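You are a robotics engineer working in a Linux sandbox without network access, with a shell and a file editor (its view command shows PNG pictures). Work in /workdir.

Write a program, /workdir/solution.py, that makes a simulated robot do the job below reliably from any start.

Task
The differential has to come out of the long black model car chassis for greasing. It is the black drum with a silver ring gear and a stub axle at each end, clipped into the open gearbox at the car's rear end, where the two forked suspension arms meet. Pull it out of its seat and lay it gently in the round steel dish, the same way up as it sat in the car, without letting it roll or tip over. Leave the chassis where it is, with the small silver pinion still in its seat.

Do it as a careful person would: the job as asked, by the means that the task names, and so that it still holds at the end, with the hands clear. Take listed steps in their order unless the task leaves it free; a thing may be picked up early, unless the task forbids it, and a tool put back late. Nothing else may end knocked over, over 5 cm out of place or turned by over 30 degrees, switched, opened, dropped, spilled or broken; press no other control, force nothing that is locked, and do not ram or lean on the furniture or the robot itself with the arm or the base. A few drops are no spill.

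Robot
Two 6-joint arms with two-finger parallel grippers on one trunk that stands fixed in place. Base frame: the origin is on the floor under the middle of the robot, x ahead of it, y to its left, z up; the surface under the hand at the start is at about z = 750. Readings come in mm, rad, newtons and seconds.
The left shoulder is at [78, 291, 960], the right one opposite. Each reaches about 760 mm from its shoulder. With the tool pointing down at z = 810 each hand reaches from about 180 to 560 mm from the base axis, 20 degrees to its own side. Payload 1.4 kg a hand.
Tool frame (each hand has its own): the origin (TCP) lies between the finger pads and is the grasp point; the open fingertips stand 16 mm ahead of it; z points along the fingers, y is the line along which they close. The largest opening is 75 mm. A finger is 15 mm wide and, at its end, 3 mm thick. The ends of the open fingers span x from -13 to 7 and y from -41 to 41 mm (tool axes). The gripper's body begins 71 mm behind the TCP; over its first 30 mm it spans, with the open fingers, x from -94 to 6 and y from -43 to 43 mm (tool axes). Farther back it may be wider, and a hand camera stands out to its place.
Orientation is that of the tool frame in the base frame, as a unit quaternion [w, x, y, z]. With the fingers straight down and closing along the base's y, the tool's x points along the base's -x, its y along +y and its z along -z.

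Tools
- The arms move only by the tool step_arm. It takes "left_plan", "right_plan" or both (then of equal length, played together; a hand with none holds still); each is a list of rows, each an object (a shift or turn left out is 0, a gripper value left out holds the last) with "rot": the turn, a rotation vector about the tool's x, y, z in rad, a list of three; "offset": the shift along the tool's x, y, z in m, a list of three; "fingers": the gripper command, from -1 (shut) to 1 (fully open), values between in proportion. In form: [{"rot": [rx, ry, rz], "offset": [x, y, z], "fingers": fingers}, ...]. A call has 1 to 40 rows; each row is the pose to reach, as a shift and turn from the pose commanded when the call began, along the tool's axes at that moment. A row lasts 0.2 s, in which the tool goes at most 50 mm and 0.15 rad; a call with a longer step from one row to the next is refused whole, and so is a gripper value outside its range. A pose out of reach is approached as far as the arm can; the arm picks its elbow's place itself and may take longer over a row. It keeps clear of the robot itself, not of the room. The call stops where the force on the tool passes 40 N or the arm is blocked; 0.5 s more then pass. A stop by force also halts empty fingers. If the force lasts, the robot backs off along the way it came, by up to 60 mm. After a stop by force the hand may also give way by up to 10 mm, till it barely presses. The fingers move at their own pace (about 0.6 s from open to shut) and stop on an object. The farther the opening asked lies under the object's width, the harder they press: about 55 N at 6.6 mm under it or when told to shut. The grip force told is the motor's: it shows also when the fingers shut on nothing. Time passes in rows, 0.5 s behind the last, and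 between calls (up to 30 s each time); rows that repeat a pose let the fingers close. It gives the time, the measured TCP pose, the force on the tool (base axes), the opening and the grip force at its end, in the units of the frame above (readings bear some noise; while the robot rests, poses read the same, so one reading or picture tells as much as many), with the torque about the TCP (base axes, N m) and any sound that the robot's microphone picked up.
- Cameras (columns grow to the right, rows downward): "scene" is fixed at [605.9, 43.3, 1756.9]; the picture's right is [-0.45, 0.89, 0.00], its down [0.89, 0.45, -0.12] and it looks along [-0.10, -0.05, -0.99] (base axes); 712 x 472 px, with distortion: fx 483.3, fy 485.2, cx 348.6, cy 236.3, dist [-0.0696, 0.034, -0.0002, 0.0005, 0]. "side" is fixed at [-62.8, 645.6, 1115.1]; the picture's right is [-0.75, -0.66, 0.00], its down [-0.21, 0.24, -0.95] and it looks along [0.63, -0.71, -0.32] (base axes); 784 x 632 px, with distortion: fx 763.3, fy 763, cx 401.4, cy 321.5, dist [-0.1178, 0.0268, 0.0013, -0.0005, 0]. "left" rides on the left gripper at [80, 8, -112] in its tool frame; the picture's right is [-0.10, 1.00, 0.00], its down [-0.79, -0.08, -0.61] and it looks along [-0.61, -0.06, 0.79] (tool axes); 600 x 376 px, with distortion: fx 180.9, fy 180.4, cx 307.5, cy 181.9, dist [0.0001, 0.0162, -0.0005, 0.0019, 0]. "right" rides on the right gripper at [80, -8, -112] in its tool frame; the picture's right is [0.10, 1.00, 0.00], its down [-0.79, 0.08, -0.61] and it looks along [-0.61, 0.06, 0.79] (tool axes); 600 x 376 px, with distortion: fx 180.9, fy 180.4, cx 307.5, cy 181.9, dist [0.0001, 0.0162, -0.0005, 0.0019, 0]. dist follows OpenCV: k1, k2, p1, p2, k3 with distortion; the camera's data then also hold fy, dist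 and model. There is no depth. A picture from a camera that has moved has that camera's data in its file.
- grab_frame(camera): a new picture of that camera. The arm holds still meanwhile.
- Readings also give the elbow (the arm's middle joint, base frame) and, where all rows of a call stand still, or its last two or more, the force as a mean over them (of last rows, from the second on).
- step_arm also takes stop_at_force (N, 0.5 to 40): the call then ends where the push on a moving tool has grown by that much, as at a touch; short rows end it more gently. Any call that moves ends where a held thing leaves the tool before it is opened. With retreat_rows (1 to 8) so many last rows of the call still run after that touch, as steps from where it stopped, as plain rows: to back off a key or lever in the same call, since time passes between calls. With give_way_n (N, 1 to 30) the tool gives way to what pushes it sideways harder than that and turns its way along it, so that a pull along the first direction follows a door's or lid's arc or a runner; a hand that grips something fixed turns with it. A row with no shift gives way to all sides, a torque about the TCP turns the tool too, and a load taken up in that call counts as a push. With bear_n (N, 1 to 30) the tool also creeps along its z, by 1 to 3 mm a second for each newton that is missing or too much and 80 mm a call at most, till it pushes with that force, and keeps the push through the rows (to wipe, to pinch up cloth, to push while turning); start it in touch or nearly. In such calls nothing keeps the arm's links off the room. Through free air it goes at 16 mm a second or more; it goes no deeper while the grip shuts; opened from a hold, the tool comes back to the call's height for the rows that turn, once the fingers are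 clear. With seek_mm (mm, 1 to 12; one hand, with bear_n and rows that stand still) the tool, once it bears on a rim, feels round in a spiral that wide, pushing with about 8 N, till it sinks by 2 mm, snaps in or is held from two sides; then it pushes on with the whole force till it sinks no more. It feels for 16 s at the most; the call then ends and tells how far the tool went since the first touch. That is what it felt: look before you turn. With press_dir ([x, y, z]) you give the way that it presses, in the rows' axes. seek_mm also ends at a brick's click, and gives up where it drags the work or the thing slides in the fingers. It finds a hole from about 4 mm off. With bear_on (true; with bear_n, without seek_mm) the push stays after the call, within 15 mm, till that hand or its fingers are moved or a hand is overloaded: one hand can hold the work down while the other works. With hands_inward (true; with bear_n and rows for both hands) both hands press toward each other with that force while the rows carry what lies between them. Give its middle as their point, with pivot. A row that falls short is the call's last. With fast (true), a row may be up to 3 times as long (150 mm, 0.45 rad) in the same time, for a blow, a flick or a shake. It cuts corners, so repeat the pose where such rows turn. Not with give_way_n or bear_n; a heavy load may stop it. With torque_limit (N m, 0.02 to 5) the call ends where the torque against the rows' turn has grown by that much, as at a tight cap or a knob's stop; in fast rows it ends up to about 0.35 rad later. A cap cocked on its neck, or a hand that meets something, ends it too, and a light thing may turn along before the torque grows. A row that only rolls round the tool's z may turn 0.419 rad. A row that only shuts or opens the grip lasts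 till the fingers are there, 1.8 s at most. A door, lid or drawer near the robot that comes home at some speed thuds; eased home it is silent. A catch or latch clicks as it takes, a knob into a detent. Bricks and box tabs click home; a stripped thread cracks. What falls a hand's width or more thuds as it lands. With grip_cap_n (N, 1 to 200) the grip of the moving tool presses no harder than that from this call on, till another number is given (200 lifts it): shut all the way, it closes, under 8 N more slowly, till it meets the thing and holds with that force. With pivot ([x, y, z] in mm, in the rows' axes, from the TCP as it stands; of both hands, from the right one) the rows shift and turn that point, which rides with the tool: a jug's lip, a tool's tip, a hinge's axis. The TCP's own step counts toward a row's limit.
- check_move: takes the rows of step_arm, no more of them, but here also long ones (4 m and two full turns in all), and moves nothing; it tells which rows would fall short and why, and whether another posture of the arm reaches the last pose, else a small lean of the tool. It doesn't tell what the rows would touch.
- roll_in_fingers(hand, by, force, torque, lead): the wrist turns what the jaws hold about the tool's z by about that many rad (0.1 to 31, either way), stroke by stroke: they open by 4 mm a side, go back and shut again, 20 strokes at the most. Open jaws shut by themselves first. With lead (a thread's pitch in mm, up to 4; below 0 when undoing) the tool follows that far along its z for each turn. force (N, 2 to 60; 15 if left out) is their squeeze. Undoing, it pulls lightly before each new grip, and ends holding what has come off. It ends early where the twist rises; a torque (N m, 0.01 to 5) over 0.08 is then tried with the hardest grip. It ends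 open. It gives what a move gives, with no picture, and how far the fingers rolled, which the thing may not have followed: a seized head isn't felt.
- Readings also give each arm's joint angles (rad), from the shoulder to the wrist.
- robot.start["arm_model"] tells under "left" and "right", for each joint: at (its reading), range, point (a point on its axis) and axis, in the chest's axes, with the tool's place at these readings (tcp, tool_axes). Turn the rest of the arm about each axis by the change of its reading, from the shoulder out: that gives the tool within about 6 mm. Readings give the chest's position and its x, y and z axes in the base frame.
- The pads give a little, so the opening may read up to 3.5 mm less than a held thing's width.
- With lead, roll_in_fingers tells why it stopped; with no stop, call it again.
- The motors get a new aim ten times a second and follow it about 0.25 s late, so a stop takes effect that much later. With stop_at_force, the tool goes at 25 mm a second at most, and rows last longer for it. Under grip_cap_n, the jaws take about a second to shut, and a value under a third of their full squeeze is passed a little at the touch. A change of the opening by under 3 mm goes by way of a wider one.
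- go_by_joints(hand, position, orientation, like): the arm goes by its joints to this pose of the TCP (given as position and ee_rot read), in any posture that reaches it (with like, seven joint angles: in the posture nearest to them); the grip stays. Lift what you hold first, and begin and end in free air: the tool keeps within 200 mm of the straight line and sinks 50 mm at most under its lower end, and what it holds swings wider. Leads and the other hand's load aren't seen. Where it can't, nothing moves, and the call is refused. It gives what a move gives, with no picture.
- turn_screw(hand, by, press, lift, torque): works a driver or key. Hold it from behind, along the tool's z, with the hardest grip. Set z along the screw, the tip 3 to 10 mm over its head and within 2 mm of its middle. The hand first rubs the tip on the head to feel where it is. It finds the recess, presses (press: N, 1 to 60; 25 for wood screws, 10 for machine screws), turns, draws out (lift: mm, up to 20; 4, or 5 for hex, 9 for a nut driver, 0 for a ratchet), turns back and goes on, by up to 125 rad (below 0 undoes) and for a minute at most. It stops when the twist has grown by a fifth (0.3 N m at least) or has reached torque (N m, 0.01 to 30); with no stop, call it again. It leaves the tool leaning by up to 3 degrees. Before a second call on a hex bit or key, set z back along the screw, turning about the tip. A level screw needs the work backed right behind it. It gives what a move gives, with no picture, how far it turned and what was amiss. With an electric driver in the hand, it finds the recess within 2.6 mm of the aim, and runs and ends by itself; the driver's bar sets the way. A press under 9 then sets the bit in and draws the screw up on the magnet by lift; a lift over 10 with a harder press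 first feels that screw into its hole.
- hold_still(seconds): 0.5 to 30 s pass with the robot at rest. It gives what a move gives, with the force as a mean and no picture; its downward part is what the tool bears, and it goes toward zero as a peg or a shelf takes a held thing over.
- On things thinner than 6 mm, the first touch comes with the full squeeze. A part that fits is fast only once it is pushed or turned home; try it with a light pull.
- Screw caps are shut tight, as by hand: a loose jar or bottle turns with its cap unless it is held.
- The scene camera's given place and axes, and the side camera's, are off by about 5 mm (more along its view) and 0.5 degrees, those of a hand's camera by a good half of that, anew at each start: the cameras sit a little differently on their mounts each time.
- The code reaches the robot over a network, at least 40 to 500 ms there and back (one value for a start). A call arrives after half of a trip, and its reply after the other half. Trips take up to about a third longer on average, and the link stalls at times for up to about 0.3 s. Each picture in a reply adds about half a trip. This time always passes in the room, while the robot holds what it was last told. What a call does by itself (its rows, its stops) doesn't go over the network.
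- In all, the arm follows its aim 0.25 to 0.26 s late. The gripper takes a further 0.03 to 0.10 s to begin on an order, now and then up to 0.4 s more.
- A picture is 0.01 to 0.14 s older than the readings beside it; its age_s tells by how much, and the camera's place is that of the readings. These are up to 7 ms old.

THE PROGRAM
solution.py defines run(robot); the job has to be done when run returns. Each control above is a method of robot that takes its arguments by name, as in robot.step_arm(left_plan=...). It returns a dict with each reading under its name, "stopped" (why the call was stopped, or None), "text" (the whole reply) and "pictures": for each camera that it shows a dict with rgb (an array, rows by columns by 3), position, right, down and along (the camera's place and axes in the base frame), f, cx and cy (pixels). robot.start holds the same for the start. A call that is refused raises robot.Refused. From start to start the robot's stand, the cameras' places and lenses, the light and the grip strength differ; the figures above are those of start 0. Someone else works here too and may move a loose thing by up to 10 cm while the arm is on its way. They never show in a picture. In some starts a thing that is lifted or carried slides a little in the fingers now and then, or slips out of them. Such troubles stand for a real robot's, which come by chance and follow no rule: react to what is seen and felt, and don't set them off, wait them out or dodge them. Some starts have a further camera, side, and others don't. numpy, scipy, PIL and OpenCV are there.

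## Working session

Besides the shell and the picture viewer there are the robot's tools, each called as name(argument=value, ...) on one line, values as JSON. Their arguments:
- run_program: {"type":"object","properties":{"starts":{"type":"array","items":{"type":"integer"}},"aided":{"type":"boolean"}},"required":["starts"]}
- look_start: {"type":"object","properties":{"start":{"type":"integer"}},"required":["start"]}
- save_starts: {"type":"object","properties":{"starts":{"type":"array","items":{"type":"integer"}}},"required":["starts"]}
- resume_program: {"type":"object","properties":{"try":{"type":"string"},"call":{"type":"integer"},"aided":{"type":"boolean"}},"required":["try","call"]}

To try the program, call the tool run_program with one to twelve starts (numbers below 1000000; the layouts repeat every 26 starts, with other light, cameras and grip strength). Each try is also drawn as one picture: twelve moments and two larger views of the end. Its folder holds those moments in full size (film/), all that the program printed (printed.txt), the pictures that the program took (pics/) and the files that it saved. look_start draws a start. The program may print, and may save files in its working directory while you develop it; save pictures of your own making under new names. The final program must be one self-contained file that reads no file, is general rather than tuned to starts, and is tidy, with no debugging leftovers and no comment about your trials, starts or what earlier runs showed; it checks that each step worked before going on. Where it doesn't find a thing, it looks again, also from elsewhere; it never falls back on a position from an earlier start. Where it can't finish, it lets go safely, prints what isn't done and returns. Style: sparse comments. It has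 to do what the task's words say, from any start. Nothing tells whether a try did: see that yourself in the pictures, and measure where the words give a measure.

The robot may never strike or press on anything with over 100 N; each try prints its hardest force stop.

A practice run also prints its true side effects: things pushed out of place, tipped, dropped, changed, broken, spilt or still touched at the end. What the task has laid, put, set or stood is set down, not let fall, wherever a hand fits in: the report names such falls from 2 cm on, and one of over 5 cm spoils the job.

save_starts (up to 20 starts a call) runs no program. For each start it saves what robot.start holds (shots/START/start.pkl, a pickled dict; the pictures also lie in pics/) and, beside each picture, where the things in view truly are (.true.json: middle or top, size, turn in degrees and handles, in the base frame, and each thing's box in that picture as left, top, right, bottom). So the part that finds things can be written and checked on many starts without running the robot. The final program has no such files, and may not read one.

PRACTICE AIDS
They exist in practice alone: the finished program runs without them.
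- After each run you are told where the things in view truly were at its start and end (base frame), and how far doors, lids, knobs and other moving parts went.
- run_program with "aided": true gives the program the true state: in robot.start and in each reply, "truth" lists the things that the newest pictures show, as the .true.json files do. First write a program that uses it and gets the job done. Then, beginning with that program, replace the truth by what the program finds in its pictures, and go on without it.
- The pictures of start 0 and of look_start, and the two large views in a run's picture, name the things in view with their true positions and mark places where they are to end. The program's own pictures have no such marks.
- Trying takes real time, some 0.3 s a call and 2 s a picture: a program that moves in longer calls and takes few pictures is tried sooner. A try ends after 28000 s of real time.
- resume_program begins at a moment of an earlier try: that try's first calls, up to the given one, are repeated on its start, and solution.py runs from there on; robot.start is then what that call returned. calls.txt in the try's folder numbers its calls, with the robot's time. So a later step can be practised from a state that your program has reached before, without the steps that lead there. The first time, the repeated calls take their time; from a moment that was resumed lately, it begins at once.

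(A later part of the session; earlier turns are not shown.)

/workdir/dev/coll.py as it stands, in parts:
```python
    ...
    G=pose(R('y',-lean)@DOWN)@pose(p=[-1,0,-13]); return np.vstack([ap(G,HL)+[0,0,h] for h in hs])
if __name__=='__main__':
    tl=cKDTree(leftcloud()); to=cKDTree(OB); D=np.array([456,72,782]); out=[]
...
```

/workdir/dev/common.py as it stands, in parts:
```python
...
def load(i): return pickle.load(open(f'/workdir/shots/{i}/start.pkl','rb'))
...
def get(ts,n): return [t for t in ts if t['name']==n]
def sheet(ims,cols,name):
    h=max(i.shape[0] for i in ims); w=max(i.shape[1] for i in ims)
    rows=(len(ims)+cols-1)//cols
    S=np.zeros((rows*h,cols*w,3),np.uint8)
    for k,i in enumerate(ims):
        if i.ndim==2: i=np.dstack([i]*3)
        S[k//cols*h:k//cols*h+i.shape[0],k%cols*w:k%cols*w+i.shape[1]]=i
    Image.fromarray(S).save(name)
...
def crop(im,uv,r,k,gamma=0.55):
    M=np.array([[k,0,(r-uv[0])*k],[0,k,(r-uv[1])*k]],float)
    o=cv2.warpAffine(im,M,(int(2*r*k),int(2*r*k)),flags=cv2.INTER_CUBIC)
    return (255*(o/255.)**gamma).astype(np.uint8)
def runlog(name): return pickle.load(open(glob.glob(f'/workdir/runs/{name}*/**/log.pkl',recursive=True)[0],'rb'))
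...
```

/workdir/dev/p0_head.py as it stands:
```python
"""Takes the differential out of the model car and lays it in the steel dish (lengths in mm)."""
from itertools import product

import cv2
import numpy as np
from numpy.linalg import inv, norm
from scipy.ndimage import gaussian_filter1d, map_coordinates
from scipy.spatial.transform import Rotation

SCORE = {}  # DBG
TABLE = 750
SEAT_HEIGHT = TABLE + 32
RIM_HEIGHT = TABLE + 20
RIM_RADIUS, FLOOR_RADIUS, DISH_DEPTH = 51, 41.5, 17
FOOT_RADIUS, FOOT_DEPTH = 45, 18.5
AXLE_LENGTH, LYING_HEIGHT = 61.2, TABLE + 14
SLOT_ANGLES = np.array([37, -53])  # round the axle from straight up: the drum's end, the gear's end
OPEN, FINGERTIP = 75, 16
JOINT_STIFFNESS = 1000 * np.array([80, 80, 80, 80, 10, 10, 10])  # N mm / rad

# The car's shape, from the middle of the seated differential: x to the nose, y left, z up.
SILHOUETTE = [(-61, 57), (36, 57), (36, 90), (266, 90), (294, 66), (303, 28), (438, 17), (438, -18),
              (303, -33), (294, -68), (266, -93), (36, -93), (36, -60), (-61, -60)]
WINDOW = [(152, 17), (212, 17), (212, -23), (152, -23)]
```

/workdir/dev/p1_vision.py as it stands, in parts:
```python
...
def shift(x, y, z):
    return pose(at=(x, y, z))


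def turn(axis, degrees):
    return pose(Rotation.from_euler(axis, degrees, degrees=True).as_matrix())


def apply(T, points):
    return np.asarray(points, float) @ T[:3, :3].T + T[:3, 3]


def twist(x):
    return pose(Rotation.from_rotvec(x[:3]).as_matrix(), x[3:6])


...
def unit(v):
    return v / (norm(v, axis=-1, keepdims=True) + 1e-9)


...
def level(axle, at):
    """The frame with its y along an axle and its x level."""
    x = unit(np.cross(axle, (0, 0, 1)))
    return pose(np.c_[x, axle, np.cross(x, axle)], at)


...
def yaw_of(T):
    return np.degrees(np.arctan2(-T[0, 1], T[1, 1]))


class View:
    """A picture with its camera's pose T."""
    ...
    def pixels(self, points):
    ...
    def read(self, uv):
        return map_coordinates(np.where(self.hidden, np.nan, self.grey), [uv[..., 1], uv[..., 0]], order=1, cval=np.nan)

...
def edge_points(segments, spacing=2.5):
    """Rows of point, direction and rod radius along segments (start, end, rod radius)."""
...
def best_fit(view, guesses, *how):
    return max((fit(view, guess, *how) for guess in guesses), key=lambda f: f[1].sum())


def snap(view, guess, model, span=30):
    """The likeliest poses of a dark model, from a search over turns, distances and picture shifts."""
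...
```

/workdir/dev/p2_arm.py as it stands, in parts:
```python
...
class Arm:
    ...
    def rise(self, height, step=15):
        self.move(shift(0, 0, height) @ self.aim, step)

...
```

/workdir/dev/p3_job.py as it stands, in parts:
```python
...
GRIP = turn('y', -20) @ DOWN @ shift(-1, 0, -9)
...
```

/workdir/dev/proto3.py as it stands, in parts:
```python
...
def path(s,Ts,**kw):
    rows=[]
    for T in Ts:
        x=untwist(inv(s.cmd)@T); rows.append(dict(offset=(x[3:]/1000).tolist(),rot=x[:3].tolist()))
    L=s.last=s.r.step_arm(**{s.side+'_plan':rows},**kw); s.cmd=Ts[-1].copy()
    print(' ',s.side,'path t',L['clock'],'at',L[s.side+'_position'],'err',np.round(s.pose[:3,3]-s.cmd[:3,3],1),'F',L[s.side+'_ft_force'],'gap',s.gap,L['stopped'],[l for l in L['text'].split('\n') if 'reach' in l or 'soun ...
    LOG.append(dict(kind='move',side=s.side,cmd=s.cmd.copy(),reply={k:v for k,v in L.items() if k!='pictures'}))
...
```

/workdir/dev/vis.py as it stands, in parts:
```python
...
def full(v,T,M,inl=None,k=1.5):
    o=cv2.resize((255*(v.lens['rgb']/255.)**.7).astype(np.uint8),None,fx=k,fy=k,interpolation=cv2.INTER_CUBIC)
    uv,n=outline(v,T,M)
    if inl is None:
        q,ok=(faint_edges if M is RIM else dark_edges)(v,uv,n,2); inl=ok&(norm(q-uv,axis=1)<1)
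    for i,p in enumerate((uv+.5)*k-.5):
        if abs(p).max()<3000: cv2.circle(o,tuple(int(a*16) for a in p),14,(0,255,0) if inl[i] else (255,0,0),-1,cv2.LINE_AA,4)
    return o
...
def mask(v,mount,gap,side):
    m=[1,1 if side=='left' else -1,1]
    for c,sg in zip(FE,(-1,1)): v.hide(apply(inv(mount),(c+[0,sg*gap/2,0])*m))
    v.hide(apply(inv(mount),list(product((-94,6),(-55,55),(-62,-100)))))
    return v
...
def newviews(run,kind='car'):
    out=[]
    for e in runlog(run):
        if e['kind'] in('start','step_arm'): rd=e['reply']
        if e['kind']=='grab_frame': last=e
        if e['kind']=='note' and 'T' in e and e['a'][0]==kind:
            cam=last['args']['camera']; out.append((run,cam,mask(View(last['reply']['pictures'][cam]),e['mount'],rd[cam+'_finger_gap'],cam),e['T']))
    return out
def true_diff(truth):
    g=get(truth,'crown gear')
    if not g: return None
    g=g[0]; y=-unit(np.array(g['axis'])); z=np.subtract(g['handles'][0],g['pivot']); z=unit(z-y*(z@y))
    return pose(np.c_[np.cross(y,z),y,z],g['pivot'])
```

```bash
cd /workdir/runs; for s in 12 4; do echo == $s; grep -v " car \| pull \| lower " 021_start$s/notes.txt | cut -c1-170| tail -16; done; echo == 19; grep -v " car \| pull \| lower " 021_start19/notes.txt | cut -c1-190
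```

```text
== 12
81.3 yaw -60 0 0 
88.7 diff 0.55 [-0.6, -0.0, -0.4, -0.2, -0.5, 1.5] 
88.7 dish 0.52 0.49 [-12.3, 0.2, 65.7] [-1.6, 0.6, 0.0, 8.2, -0.9, -2.3] 
91.2 diff 0.55 [-0.5, -0.0, -0.1, -1.1, 0.0, 0.7] 
91.2 dish 0.47 0.45 [-7.2, -3.1, 40.5] [-1.2, 0.7, 0.0, 1.1, 1.6, 0.3] 
94.1 diff 0.55 [-0.6, 0.0, 0.3, -1.0, 0.1, 0.9] 
94.1 dish 0.45 0.52 [-1.5, 1.6, 22.3] [-0.2, -0.7, -0.0, 0.5, 0.7, 1.3] 
96.4 diff 0.56 [-0.5, 0.0, 0.2, -0.8, 0.0, 0.7] 
96.4 dish 0.44 0.57 [-1.4, 1.4, 15.2] [-0.1, -0.6, 0.0, 0.2, 0.9, -0.2] 
106.3 diff 0.55 [-0.6, 0.0, 0.2, -0.7, 0.1, 0.5] 
106.3 dish 0.42 0.6 [1.7, 3.9, 8.7] [-0.6, -0.2, 0.0, -0.2, 0.8, 0.4] 
106.3 laid [9.7, -0.7, 0.3, 4.2, 4.8, -0.7] TRUE [287 197 769] yaw -59 rise 10 roll 0
112.8 dish 0.57 0.6 [-3.9, 0.1, 56.6] [0.3, 0.2, 0.0, -1.7, -3.7, -0.3] 
112.8 diff 0.73 [3.6, -0.4, -2.5, -2.8, -6.4, 1.8] 
112.8 spot [9.1, -5.5, -62.0, 276.1, 204.8, 765.8] rolled 7.59 10.83 TRUE [285 196 768] yaw -59 rise 16 roll 1
120.2 end TRUE [285 196 768] yaw -59 rise 16 roll 1
== 4
77.7 yaw -60 0 0 
84.8 diff 0.58 [-0.6, -0.1, -0.9, 1.1, -1.0, 0.2] 
84.8 dish 0.7 0.62 [10.6, 0.4, 68.3] [0.9, -1.4, 0.0, -3.1, 5.1, -1.9] 
87.3 diff 0.59 [-0.2, -0.0, -0.2, 1.4, -0.0, -0.9] 
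87.3 dish 0.53 0.44 [-2.8, 3.0, 38.8] [1.2, 0.9, -0.0, -2.1, -0.8, 1.1] 
90.2 diff 0.57 [-1.3, -0.0, -0.0, 1.4, -0.2, -0.4] 
90.2 dish 0.46 0.54 [-2.4, 3.9, 21.4] [1.6, 0.6, -0.0, -1.2, -0.3, 0.6] 
92.4 diff 0.6 [-1.2, -0.0, -0.3, 1.0, 0.0, -0.6] 
92.4 dish 0.44 0.59 [-4.0, 4.6, 15.1] [1.8, 0.6, 0.0, 0.2, 0.0, -1.0] 
102.3 diff 0.62 [-0.9, -0.0, -0.2, 0.8, -0.0, -0.5] 
102.3 dish 0.45 0.62 [-3.1, 5.3, 9.1] [1.2, 1.2, -0.0, -0.2, -0.2, 0.3] 
102.3 laid [9.2, -0.3, -0.0, 1.1, 5.4, 0.9] TRUE [287 200 769] yaw -60 rise 8 roll -4
108.8 dish 0.67 0.63 [-10.1, -1.5, 57.9] [0.5, 0.0, -0.0, 3.2, 1.4, 0.0] 
108.8 diff 0.71 [6.2, -0.5, -2.1, 2.6, -2.5, 1.1] 
108.8 spot [14.5, -8.7, -61.3, 283.7, 190.5, 778.4] rolled 6.54 2.91 TRUE [284 198 768] yaw -60 rise 16 roll -3
116.2 end TRUE [284 198 768] yaw -60 rise 16 roll -3
== 19
3.1 cal left 0.99 [-0.1, 0.0, 0.1, -2.3, 3.3, -0.9] 
6.5 cal right 0.99 [-0.1, 0.1, 0.1, 2.0, 0.9, -0.2] 
6.5 found dish {'dish': np.float32(0.7893668)} [0.0, 0.0, 0.0, 322.0, 200.0, 770.0] 
6.5 found chassis {'dish': np.float32(0.7893668), 'car': 0.9028010964393616} [0.0, 0.0, 0.0, 452.0, 20.0, 782.0] 
42.6 GRIP 61.5 [0.2, 0.4, 0.1, -0.8, -0.2, 0.6] 
42.6 again 0.79 [0.0, 0.0, 0.0, 0.0, 0.0, 0.0] 
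53.1 PRESS [-0.3 -1.  -6.8] 
56.4 !! ['heard: pop'] None 
83.0 yaw 0 0 0 
85.8 !! [] stopped in row 8 (left hand): the held thing left the tool; the commanded pose is now the measured one 
85.8 TROUBLE the left arm stopped: stopped in row 8 (left hand): the held thing left the tool; the commanded pose is now the measured one TRUE [444  19 794] yaw -2 rise 19 roll 0
96.2 changes [[429.0, 24.0, 769.0]] [0.24199999868869781] TRUE [444  19 794] yaw -2 rise 19 roll 0
100.5 diff 0.35 [9.4, -1.1, -13.5, 10.5, -6.0, -13.4] 
104.4 diff 0.37 [-8.8, 0.4, -5.1, 40.2, -13.4, 13.5] 
104.4 spot [-8.8, 0.4, -5.1, 472.4, 1.8, 788.9] rolled 23.83 22.22 TRUE [444  19 794] yaw -2 rise 19 roll 0
104.4 plan grip 0 8 
109.4 diff 0.39 [-19.5, -3.0, 9.0, -4.3, -2.6, 17.1] 
111.9 diff 0.36 [-11.5, -1.1, 1.7, -1.5, 1.2, 9.8] 
114.0 diff 0.3 [2.0, -8.9, 11.0, 9.8, 9.5, 0.1] 
114.0 TROUBLE the left camera has lost the differential TRUE [444  19 794] yaw -2 rise 19 roll 0
```

```bash
cd /workdir/dev; cat > t.py <<'E'
from vis import *
exec(open('difffn.py').read())
L=runlog('021_start19'); n=0; ims=[]
for e in L:
    if e['kind'] not in('note','start'): n+=1
    R=e.get('reply',{})
    if e['kind']=='step_arm' and 50<R['clock']<90:
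        D=true_diff(R['truth'])
        print(n,R['clock'],len(e['args'].get('left_plan',[])),R['left_position'],D[:3,3] if D is not None else '',R['left_finger_gap'],R['left_grip_force'])
        if R['stopped']: print(R['text'].split('\n')[-3:], np.array([r['offset'] for r in e['args']['left_plan']])[[0,7,-1]]*1000)
    if e['kind']=='grab_frame' and n>44:
        cam=e['args']['camera']; v=View(R['pictures'][cam]); D=true_diff(R['truth'])
        if D is not None: ims.append(crop(v.lens['rgb'],v.pixels(apply(inv(v.T),D[:3,3])),55,4,.55)); print('   pic',n,cam)
sheet(ims[-8:],4,'a.png')
E
python3 t.py
```

```text
38 50.9 0 [448.9, 13.3, 797.2] [456.  22. 782.] 61.5 56.2
39 53.1 0 [449.0, 13.2, 797.2] [456.  22. 782.] 61.5 56.2
40 54.8 4 [448.9, 13.2, 797.4] [456.  22. 782.] 61.5 55.8
41 56.4 4 [448.2, 14.0, 797.8] [455.  23. 782.] 61.5 55.8
42 58.1 4 [447.9, 14.4, 799.3] [455.  23. 783.] 61.5 56.1
43 59.7 4 [447.8, 14.5, 800.3] [455.  23. 784.] 61.5 56.5
44 61.4 4 [447.4, 14.8, 802.3] [454.  24. 786.] 61.5 56.3
45 63.0 4 [446.8, 14.9, 804.3] [454.  24. 788.] 61.5 55.6
46 64.9 5 [448.7, 14.1, 820.8] [455.  22. 805.] 61.5 56.7
   pic 47 left
48 72.5 0 [448.5, 13.6, 821.4] [455.  22. 805.] 61.5 56.2
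49 74.6 0 [448.5, 13.6, 821.5] [455.  22. 805.] 61.5 56.5
50 76.2 0 [448.5, 13.5, 821.6] [455.  22. 805.] 61.5 55.5
51 77.7 3 [447.1, 15.5, 830.2] [453.  24. 814.] 61.5 55.9
   pic 52 left
53 79.5 2 [449.0, 14.5, 833.4] [455.  22. 817.] 61.5 56.3
   pic 54 left
55 83.0 0 [449.3, 14.3, 833.8] [456.  22. 817.] 61.5 56.1
57 85.8 26 [419.0, 56.9, 841.6] [444.  19. 794.] 0.0 43.0
['chest position: [0.2, -0.0, 960.2]', 'chest axes: [[1.0, 0.0, 0.0], [0.0, 1.0, 0.0], [0.0, 0.0, 1.0]]', 'stopped in row 8 (left hand): the held thing left the tool; the commanded pose is now the measured one'] [[  4.2   7.4  -2.1]
 [ 33.7  59.  -16.8]
 [105.4 184.3 -52.4]]
58 88.0 5 [419.1, 57.0, 841.7] [444.  19. 794.] 69.0 0.0
   pic 62 scene
   pic 65 left
   pic 68 left
   pic 75 left
   pic 77 left
   pic 79 left
```

View /workdir/dev/a.png

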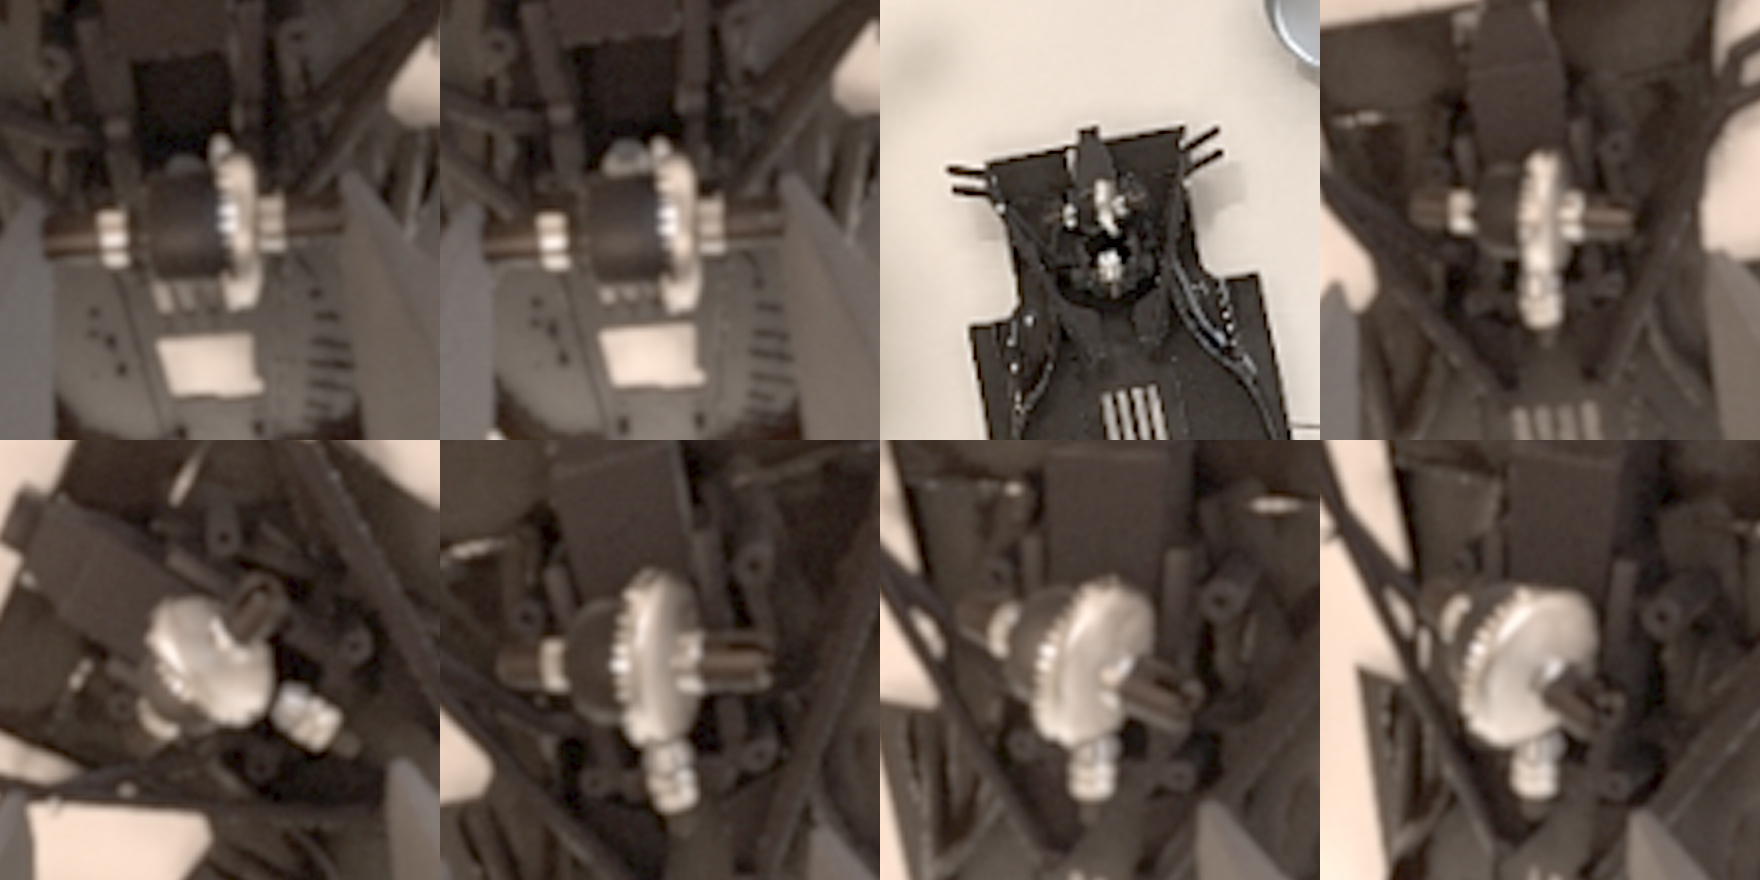

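```bash
cd /workdir/dev; cat > difffn.py <<'E'
DARK, GROUND, SILVER = 0, 1, 2
PARTS = [(-30.2, -18, 4.3, DARK), (-18, -12.7, 5.4, SILVER), (-12.7, -9, 5, DARK), (-9, 5.5, 10.8, DARK),
         (5.5, 11, 16.7, SILVER), (11, 18, 5.4, SILVER), (18, 30.2, 4.3, DARK)]
def differential_marks(slant, distance=170, count=160):
    """The differential's edges, seen with its gear end slanting toward the eye.

    Each row holds a place (along, across), the way to the brighter side, a weight, and whether
    the edge shows only against a dark ground.
    """
    picture, zoom = np.full((280, 480), GROUND, np.uint8), 6
    a = np.linspace(0, 2 * np.pi, 48)
    for *ends, radius, shade in sorted(PARTS, key=lambda part: -abs(sum(part[:2]) / 2 - distance * np.sin(slant))):
        rings = np.vstack([np.c_[radius * np.cos(a), y + 0 * a, radius * np.sin(a)] for y in ends])
        x, y, z = apply(turn('x', np.degrees(slant)), rings).T
        corners = np.c_[y, x] * zoom / (1 - z[:, None] / distance) + (240, 140)
        cv2.fillConvexPoly(picture, cv2.convexHull(np.round(corners).astype(np.int32)), shade)
    smooth = cv2.GaussianBlur(picture.astype(np.float32), (0, 0), 2)
    v, u = np.nonzero(cv2.Canny(np.uint8(smooth * 100), 40, 80, L2gradient=True))
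    chosen = np.argsort(np.arctan2(v - 140, u - 240))[np.linspace(0, len(u) - 1, count).astype(int)]
    share, v, u = len(u) / count / 1400, v[chosen], u[chosen]
    slope = np.stack(np.gradient(smooth)[::-1], -1)[v, u]
    return np.c_[(u - 240) / zoom, (v - 140) / zoom, unit(slope), share * norm(slope, axis=1) / 0.19, smooth[v, u] > 1.3]

MARKS = np.array([differential_marks(s) for s in np.radians(np.arange(-60, 61, 2))])

def likeness(view, middles, axles, reach):
    """How well the picture shows a differential at each of these places (camera frame)."""
    rays = unit(middles)
    across = unit(np.cross(axles, rays))
    axes = np.stack([np.cross(rays, across), across], 1)
    slants = np.degrees(np.arcsin(np.clip(-(axles * rays).sum(1), -1, 1)))
    marks = MARKS[np.clip(np.round(slants / 2).astype(int) + 30, 0, 60)]
    dark, bright = [view.read(view.pixels(middles[:, None] + (marks[..., :2] + s * marks[..., 2:4]) @ axes))
                    for s in (-reach, reach)]
    contrast = np.nan_to_num((bright - dark) / (bright + dark + 0.05 * view.white))
    return (marks[..., 4] * np.tanh(2.5 * np.where(marks[..., 5], np.maximum(contrast, 0), contrast))).sum(1)


def fit_differential(view, guess, slack, swing):
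    """The middle and axle of a differential within about slack mm and swing rad of a guess, and their likeness."""
    near, random = inv(view.T) @ guess, np.random.default_rng(0)
    spread, count = np.repeat([slack, swing], 3), int(2000 + 2000 * slack * min(swing, 1))
    swarm = random.normal(size=(count, 6))
    for reach, jitter in ((2.5, 2), (2.2, 1.4), (1.8, 1), (1.5, 0.7), (1.2, 0.4), (1.2, 0.25), (1.2, 0)):
        middles, axles = near[:3, 3] + swarm[:, :3] * slack, unit(near[:3, 1] + swarm[:, 3:] * swing)
        swarm[:, 3:] = (axles - near[:3, 1]) / swing
        score = likeness(view, middles, axles, reach)
        order = np.argsort(0.003 * (swarm ** 2).sum(1) - score)
        swarm = np.repeat(swarm[order[:150]], 20, 0) + random.normal(size=(3000, 6)) * jitter * np.repeat([1, 0.05], 3) / spread
    best = order[:20]
    return apply(view.T, middles[best].mean(0)), view.T[:3, :3] @ unit(axles[best].mean(0)), score[order[0]]
E
cat > diffdata.py <<'E'
from vis import *
CAR2=edge_points(np.load('/workdir/dev/S2.npy'))
DOWN=turn('y',180); GRIP=turn('y',-20)@DOWN@shift(-1,0,-9); FIX=shift(-1,1,-2.3)
def fmtinv(f): return twist(np.array(f)/([57.3]*3+[1]*3))
def onchassis(run,seat):
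    """views with the true pose of the loose differential, by way of the chassis"""
    out=[]; L=runlog(run); k=[i for i,e in enumerate(L) if e['kind']=='note' and e['a'][0]=='changes'][0]
    mount=[e['mount'] for e in L if e['kind']=='note' and e['a'][:2]==('car','left')][0]
    for i,e in enumerate(L):
        if e['kind']=='step_arm': gap=e['reply']['left_finger_gap']
        if i>k and e['kind']=='grab_frame' and e['args']['camera']=='left':
            v=mask(View(e['reply']['pictures']['left']),mount,gap,'left'); D=true_diff(e['reply']['truth'])
            if D is None or D[2,3]<772 or abs(gap-61)<3: continue
            near=inv(v.T)@seat; T,a=best_fit(v,snap(v,near,CAR2),CAR2,dark_edges,(7,5,3,2),[.1]*3+[30]*3)
            if a.sum()>150: out.append((run,v,T@inv(seat)@D))
    return out
def collect():
    hand=[];seat=[];right=[]
    for s in (7,12,13,15,16,17,18,19,20):
        r='016_start%d'%s; L=runlog(r)
        for e in L:
            if e['kind']=='note' and e['a'][0]=='GRIP': held=inv(FIX)@fmtinv(e['a'][2])@GRIP
        mount=[e['mount'] for e in L if e['kind']=='note' and e['a'][:2]==('car','left')][0]
        w=newviews(r,'diff')[:-1]
        H=inv(held); H[:3,:3]=np.eye(3); H[1,3]=0
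        hand+=[(r,v,inv(mount)@H) for _,_,v,T in w[:2]]
        V=newviews(r,'car')
        seat+=[(r,v,T@FIX) for _,c,v,T in V if c=='left'][:-2][::3]
        right+=[(r,v,T@FIX) for _,c,v,T in V if c=='right'][1:2]
    last=[(r,v,T) for s in (7,13,15,16,17,18,20) for r,_,v,T in newviews('016_start%d'%s,'diff')[-1:]]
    table=[(r,v,T) for r,_,v,T in newviews('019_start13','diff')[::3]]
    return dict(hand=hand,seat=seat,right=right,dish=last,table=table,car=onchassis('021_start19',shift(455,22,782)))
if __name__=='__main__': pickle.dump(collect(),open('diffviews.pkl','wb'))
E
cat > t.py <<'E'
from diffdata import *
exec(open('difffn.py').read())
import os
if not os.path.exists('diffviews.pkl'): pickle.dump(collect(),open('diffviews.pkl','wb'))
DS=pickle.load(open('diffviews.pkl','rb'))
def draw(v,c,a):
    r=unit(c); t=unit(np.cross(a,r)); ax=np.stack([np.cross(r,t),t]); m=MARKS[int(np.clip(round(np.degrees(np.arcsin(-a@r))/2)+30,0,60))]
    uv=v.pixels(c+m[:,:2]@ax); ce=v.pixels(c); o=crop(v.lens['rgb'],ce,45,4,.55).copy()
    for p,k in zip((uv-ce+45)*4,m[:,5]): cv2.circle(o,tuple(int(x*16) for x in p),14,(255,0,0) if k else (0,255,0),-1,cv2.LINE_AA,4)
    return o
rng=np.random.default_rng(1); ims=[]
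for name,S in DS.items():
    O=[]; t0=time.time()
    for i,(r,v,T) in enumerate(S):
        G=v.T@T; o=[]; c,a=T[:3,3],T[:3,1]; t=unit(np.cross(a,c)); ax=np.stack([a,t,np.cross(a,t)])
        for slack,swing in ((4,.1),(16,3)):
            g=shift(*rng.normal(size=3)*slack*.6)@G@turn('z',rng.normal()*swing*40)
            m,b,sc=fit_differential(v,g,slack,swing)
            o+=[*ax@(apply(inv(v.T),m)-c),*(ax@v.T[:3,:3].T@b)[1:]*57.3,sc*100]
        O.append(o)
        if name=='car' or i==0: ims.append(draw(v,apply(inv(v.T),m),v.T[:3,:3].T@b))
    O=np.array(O); print(name,len(S),round((time.time()-t0)/len(S),1),np.median(O,0),'\n     ',O.std(0),'min',O[:,[5,11]].min(0))
print(O)
sheet(ims,5,'a.png')
E
python3 t.py 2>&1 | grep -v Warn
```

```text
hand 14 2.3 [ -0.6  -0.2  -2.8   0.6  -2.6  74.3  -1.6  -0.2  -5.5  -0.9 -34.5  80. ] 
      [0.1 0.8 1.9 0.7 0.8 3.4 1.1 0.8 4.7 0.9 9.6 2.2] min [70.5 74.4]
seat 23 2.1 [ -0.8   0.9   5.7   1.1  -2.9  62.3  -5.3  -1.2  14.6 -10.6 -39.9  69.2] 
      [ 0.7  2.   3.   4.6  5.5  3.1  3.1  3.9 16.4 15.8 11.8  5.3] min [54.7 58.5]
right 9 2.1 [ -0.2   0.    2.5   0.9   0.6  66.5  -3.9  -1.1  15.   -2.1 -35.6  69.2] 
      [ 0.4  0.4  1.2  6.4  3.5  2.2  2.2  0.8 13.1  8.1 14.6  2.2] min [62.6 66.1]
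dish 7 2.1 [-1.  -0.1 -5.2  0.5 -8.6 81.2 -1.2 -0.1 -6.6  0.3 -8.7 81.5] 
      [1.  0.2 2.4 0.2 5.2 5.2 1.2 0.2 3.  0.2 5.6 5. ] min [72.5 73.4]
table 10 2.1 [-0.5 -0.   3.1 -0.1 -2.  87.5 -0.5 -0.   2.6  0.1 -2.3 87.3] 
      [0.4 0.1 3.7 0.3 0.9 1.4 0.3 0.1 4.7 0.4 0.8 1.9] min [84.6 82.9]
car 5 2.1 [-3.4 -0.7 -4.2 -0.2 -2.7 64.3 -3.  -1.  -3.1  3.6 -2.5 64.1] 
      [ 1.5  0.6  1.5  1.8  2.3  4.   9.3  9.8 15.8  4.6 22.   4.3] min [55.9 54.4]
[[ -2.1  -0.7  -2.1   0.8  -2.7  55.9  -3.   -0.4  -5.3  10.6  -2.5  54.4]
 [ -5.6  -0.5  -4.8  -1.3  -5.7  61.6  20.2 -25.5  35.8   5.2 -56.5  64.8]
 [ -3.4  -0.9  -4.2  -0.2  -1.1  64.3  -3.3  -1.   -4.1   0.4  -1.4  63.9]
 [ -4.5  -0.6  -4.5  -1.1  -3.3  66.1  -3.6  -0.3  -3.1  -3.3  -3.7  64.1]
 [ -1.6  -2.1  -1.    3.5   1.   66.8  -2.1  -2.1  -1.5   3.6   0.8  66.9]]
```

View /workdir/dev/a.png

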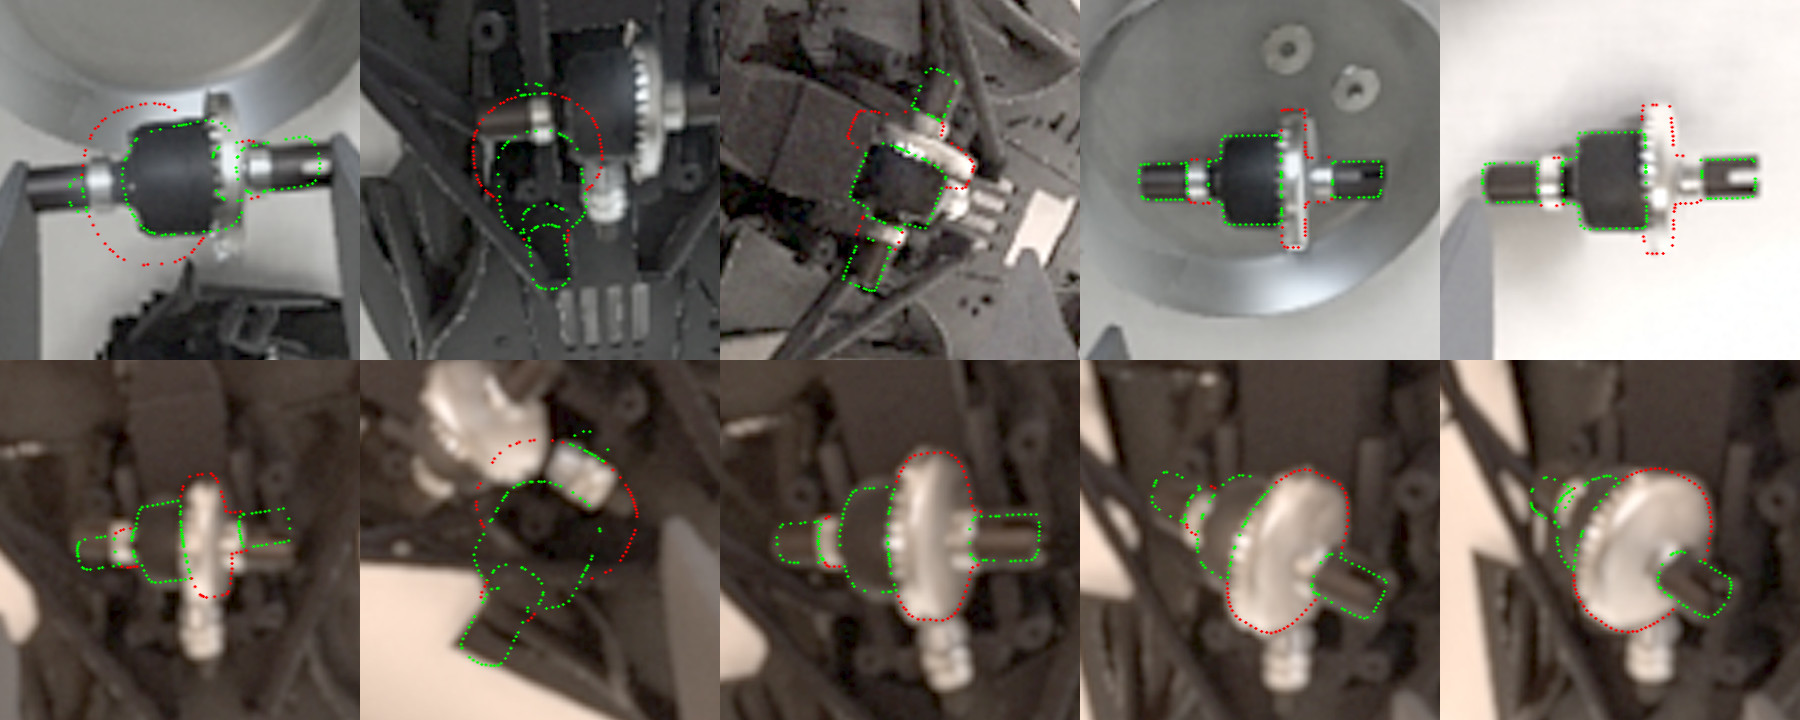

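```bash
cd /workdir/dev; cat > difffn.py <<'E'
DARK, GROUND, SILVER = 0, 1, 2
PARTS = [(-30.2, -18, 4.3, DARK), (-18, -12.7, 5.4, SILVER), (-12.7, -9, 5, DARK), (-9, 5.5, 10.8, DARK),
         (5.5, 11, 16.7, SILVER), (11, 18, 5.4, SILVER), (18, 30.2, 4.3, DARK)]
def differential_marks(slant, distance=170, count=160):
    """The differential's edges, seen with its gear end slanting toward the eye.

    Each row holds a place (along, across), the way to the brighter side, the length that it
    stands for, and the shades on the darker and the brighter side.
    """
    picture, zoom = np.full((400, 800), GROUND, np.uint8), 10
    a = np.linspace(0, 2 * np.pi, 48)
    for *ends, radius, shade in sorted(PARTS, key=lambda part: -abs(sum(part[:2]) / 2 - distance * np.sin(slant))):
        rings = np.vstack([np.c_[radius * np.cos(a), y + 0 * a, radius * np.sin(a)] for y in ends])
        x, y, z = apply(turn('x', np.degrees(slant)), rings).T
        corners = np.c_[y, x] * zoom / (1 - z[:, None] / distance) + (400, 200)
        cv2.fillConvexPoly(picture, cv2.convexHull(np.round(corners).astype(np.int32)), shade)
    smooth = cv2.GaussianBlur(100 * picture, (0, 0), 3)
    v, u = np.nonzero(cv2.Canny(smooth, 30, 60, L2gradient=True))
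    chosen = np.argsort(np.arctan2(v - 200, u - 400))[np.linspace(0, len(u) - 1, count).astype(int)]
    length, v, u = len(u) / count / zoom, v[chosen], u[chosen]
    ways = unit(np.stack(np.gradient(smooth.astype(float))[::-1], -1)[v, u])
    shades = [picture[v + np.int32(s * ways[:, 1]), u + np.int32(s * ways[:, 0])] for s in (-5, 5)]
    return np.c_[(u - 400) / zoom, (v - 200) / zoom, ways, np.full(count, length), shades[0], shades[1]]

MARKS = np.array([differential_marks(s) for s in np.radians(np.arange(-60, 61, 2))])
K = dict(req=.5, gnd=.15, pen=1.0, lvl=.3)
def likeness(view, middles, axles, reach):
    """How well the picture shows a differential at each of these places (camera frame)."""
    rays = unit(middles)
    across = unit(np.cross(axles, rays))
    axes = np.stack([np.cross(rays, across), across], 1)
    slants = np.degrees(np.arcsin(np.clip(-(axles * rays).sum(1), -1, 1)))
    marks = MARKS[np.clip(np.round(slants / 2).astype(int) + 30, 0, 60)]
    low, high = [view.read(view.pixels(middles[:, None] + (marks[..., :2] + s * marks[..., 2:4]) @ axes)) / view.white
                 for s in (-reach, reach)]
    dark, silver = marks[..., 5] == DARK, marks[..., 6] == SILVER
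    step = np.tanh(2.5 * (high - low) / (high + low + 0.05))
    step = np.where(dark, np.where(silver, 2 * (step - K['req']), step - K['gnd']), np.maximum(step, 0) - K['gnd'])
    step -= K['pen'] * (dark * np.clip(low / K['lvl'] - 1, 0, 1) + silver * np.clip(2 - 2 * high / K['lvl'], 0, 1))
    return np.nansum(marks[..., 4] * step, 1) / 150


def fit_differential(view, guess, spread):
    """The unrolled frame of a differential near a guess, and its likeness; spread is in x, y, z, yaw and rise."""
    start, spread = np.r_[guess[:3, 3], yaw_of(guess), np.degrees(np.arcsin(guess[2, 1]))], np.array(spread)
    random, camera = np.random.default_rng(0), inv(view.T)
    swarm = random.normal(size=(int(2000 + 10 * spread[0] * spread[3]), 5)) * spread
    for reach, jitter in ((2.5, 2), (2.2, 1.4), (1.8, 1), (1.5, 0.7), (1.2, 0.4), (1.2, 0.25), (1.2, 0)):
        middles, (yaw, rise) = swarm[:, :3] + start[:3], np.radians(swarm[:, 3:] + start[3:]).T
        axles = np.c_[-np.sin(yaw) * np.cos(rise), np.cos(yaw) * np.cos(rise), np.sin(rise)]
        score = likeness(view, apply(camera, middles), axles @ view.T[:3, :3], reach)
        order = np.argsort(0.004 * ((swarm / spread) ** 2).sum(1) - score)
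        swarm = np.repeat(swarm[order[:150]], 20, 0) + random.normal(size=(3000, 5)) * jitter * (1, 1, 1, 2.5, 2.5)
    return level(unit(axles[order[:20]].mean(0)), middles[order[:20]].mean(0)), score[order[0]]
E
cat > t2.py <<'E'
from diffdata import *
exec(open('difffn.py').read())
DS=pickle.load(open('diffviews.pkl','rb'))
for S in DS.values():
    for r,v,T in S: v.grey=np.where(v.hidden,np.nan,v.grey); v.read=(lambda g: lambda uv: map_coordinates(g,[uv[...,1],uv[...,0]],order=1,cval=np.nan))(v.grey)
def parts(p):
    end,b1,b0,neck,g0,g1,rs,rb,rn,rd,rg,g2,rg2,b2,rs2=p
    return [(-end,-b1,rs,DARK),(-b1,-b0,rb,SILVER),(-b0,-neck,rn,DARK),(-neck,g0,rd,DARK),(g0,g1,rg,SILVER),(g1,g2,rg2,SILVER),(g2,b2,rb,SILVER),(b2,end,rs,DARK)]
p=np.array([30.2,18,12.7,9,5.5,8.5,4.3,5.4,5,10.8,16.7,11.3,16,18,0])
items=[]
for name,S in DS.items():
    for r,v,T in S[:: 2 if name in('seat','table','hand') else 1]:
        items.append([name,v,T[:3,3].copy(),T[:3,1].copy()])
g=np.array(list(product(np.arange(-1.5,1.6,.25),np.arange(-1.5,1.6,.25),np.arange(-.04,.041,.02))))
def align():
    for it in items:
        _,v,c,a=it; t=unit(np.cross(a,c)); C,A=c+g[:,:1]*a+g[:,1:2]*t,unit(a+g[:,2:]*t); k=likeness(v,C,A,1.2).argmax(); it[2:]=C[k],A[k]
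need=sorted({int(np.clip(round(np.degrees(np.arcsin(-a@unit(c)))/2)+30,0,60))+d for _,_,c,a in items for d in(0,)})
def total(p):
    global PARTS; PARTS=parts(p)
    for k in need: MARKS[k]=differential_marks(np.radians(2*(k-30)),count=160)
    return np.mean([likeness(v,c[None],a[None],1.2)[0] for _,v,c,a in items])
for it in range(3):
    PARTS=parts(p); MARKS=np.array([differential_marks(s) for s in np.radians(np.arange(-60, 61, 2))]); align(); align()
    for i in range(14):
        ds=np.arange(-.9,.91,.3); sc=[total(p+np.eye(15)[i]*d) for d in ds]; c=np.polyfit(ds,sc,2)
        p[i]+=np.clip(-c[1]/2/c[0],-.6,.6) if c[0]<0 else .6*np.sign(c[1])
    print(p,total(p))
E
python3 t2.py 2>&1 | grep -v Warn
```

```text
[29.7 18.6 13.3  8.4  5.9  9.1  3.8  4.9  4.8 10.3 16.5 11.6 15.8 17.8  0. ] 0.32187896043372854
[29.6 18.6 13.1  7.8  6.   8.5  3.9  4.8  4.2 10.4 16.7 11.2 15.7 17.7  0. ] 0.377696416831781
[29.6 18.6 13.2  7.6  6.   8.1  3.8  5.4  3.6 10.4 16.1 11.8 15.6 18.1  0. ] 0.33250626405495043
```

```bash
cd /workdir/dev; python3 - <<'E'
s=open('difffn.py').read()
a=s.index('PARTS ='); b=s.index('def differential_marks')
s=s[:a]+'''PARTS = [(-29.7, -18.4, 3.9, DARK), (-18.4, -13.1, 5, SILVER), (-13.1, -8, 4.4, DARK), (-8, 6, 10.4, DARK),
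         (6, 8.5, 16.5, SILVER), (8.5, 11.4, 15.7, SILVER), (11.4, 18, 5, SILVER), (18, 29.7, 3.9, DARK)]
'''+s[b:]
open('difffn.py','w').write(s)
E
cat > t.py <<'E'
from diffdata import *
import sys
exec(open('difffn.py').read())
for a in sys.argv[1:]: K[a.split('=')[0]]=float(a.split('=')[1])
DS=pickle.load(open('diffviews.pkl','rb'))
def draw(v,c,a):
    r=unit(c); t=unit(np.cross(a,r)); ax=np.stack([np.cross(r,t),t]); m=MARKS[int(np.clip(round(np.degrees(np.arcsin(-a@r))/2)+30,0,60))]
    uv=v.pixels(c+m[:,:2]@ax); ce=v.pixels(c); o=crop(v.lens['rgb'],ce,45,4,.55).copy()
    for p,k in zip((uv-ce+45)*4,m): cv2.circle(o,tuple(int(x*16) for x in p),14,[(255,255,0),(0,255,0),(0,128,255),(255,0,0),(255,255,0)][int(k[5]+k[6])],-1,cv2.LINE_AA,4)
    return o
rng=np.random.default_rng(1); ims=[]
for name,S in DS.items():
    O=[]; t0=time.time()
    for i,(r,v,T) in enumerate(S[::1+len(S)//9]):
        G=v.T@T; o=[]; c,a=T[:3,3],T[:3,1]; t=unit(np.cross(a,c)); ax=np.stack([a,t,np.cross(a,t)])
        for sp in ((4,4,4,6,6),(16,16,12,180,15)):
            g=shift(*rng.normal(size=3)*sp[:3]*.6)@G@turn('z',rng.normal()*sp[3]*.6)
            if sp[3]>100: g=shift(*g[:3,3])@turn('x',17)
            F,sc=fit_differential(v,g,sp); F=inv(v.T)@F
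            o+=[*ax@(F[:3,3]-c),*(ax@F[:3,1])[1:]*57.3,sc*100]
        O.append(o)
        if name=='car' or i==0: ims.append(draw(v,F[:3,3],F[:3,1]))
    O=np.array(O); print(name,len(O),round((time.time()-t0)/len(O),1),np.median(O,0),'\n     ',O.std(0),'min',O[:,[5,11]].min(0))
N=[]
for r,v,T in DS['seat'][::4]+DS['right'][::3]:
    for d in ((70,0,0),(-30,70,0)):
        N.append(fit_differential(v,shift(*d)@shift(*(v.T@T)[:3,3])@turn('x',17),(16,16,12,180,15))[1]*100)
print('negatives',np.array(N))
sheet(ims,5,'a.png')
E
python3 t.py 2>&1 | grep -v Warn
```

```text
hand 7 2.2 [-0.9 -0.2 -1.8  0.4 -2.9 65.1 -0.9 -0.3 -1.6  0.5 -3.  65. ] 
      [0.2 0.7 1.4 0.8 1.4 4.  0.1 0.7 1.5 0.8 1.5 4.1] min [59.2 59. ]
seat 8 2.2 [-0.3 -2.4 -2.   3.5 -0.9 13.6 -0.2 -5.3 -3.  -6.3  0.7 18.6] 
      [ 0.4  1.3  3.4  3.   2.2  6.5 13.2  5.1  9.   9.   9.9  5.1] min [8.1 9.8]
right 5 2.0 [-0.4 -0.4  1.7  1.   1.3 16.9 -0.1 -0.4  5.9  0.3  3.2 15.2] 
      [0.2 0.2 1.9 0.4 1.2 3.5 1.4 3.8 9.7 7.6 4.5 3.2] min [11.7  8.9]
dish 7 2.1 [ 0.  -0.2 -1.3 -0.1 -2.9 74.2  0.1 -0.2 -2.  -0.1 -3.2 74.1] 
      [0.5 0.2 1.6 0.3 1.6 7.4 0.5 0.2 1.5 0.3 1.5 7.4] min [56.7 56.4]
table 5 2.1 [ 0.1  0.2  0.6  0.4  1.3 78.9  0.1  0.2  0.4  0.4  0.9 78.9] 
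      [0.4 0.1 3.2 0.5 0.6 2.7 0.3 0.1 2.9 0.5 0.7 3.2] min [76.9 75.8]
car 5 2.1 [-2.2 -0.9 -1.7 -0.3  0.1 35.4 -2.8 -0.9 -2.  -0.3  0.4 35.3] 
      [0.7 0.3 1.2 1.3 1.1 9.5 1.  0.3 1.5 1.2 3.  9.2] min [14.9 15.7]
negatives [ 3.2 27.8  1.7 15.6  6.7  7.2  8.   7.4  4.1 30.7  0.8 19.2 11.   0.  12.5  0.1 11.5  5.6]
```

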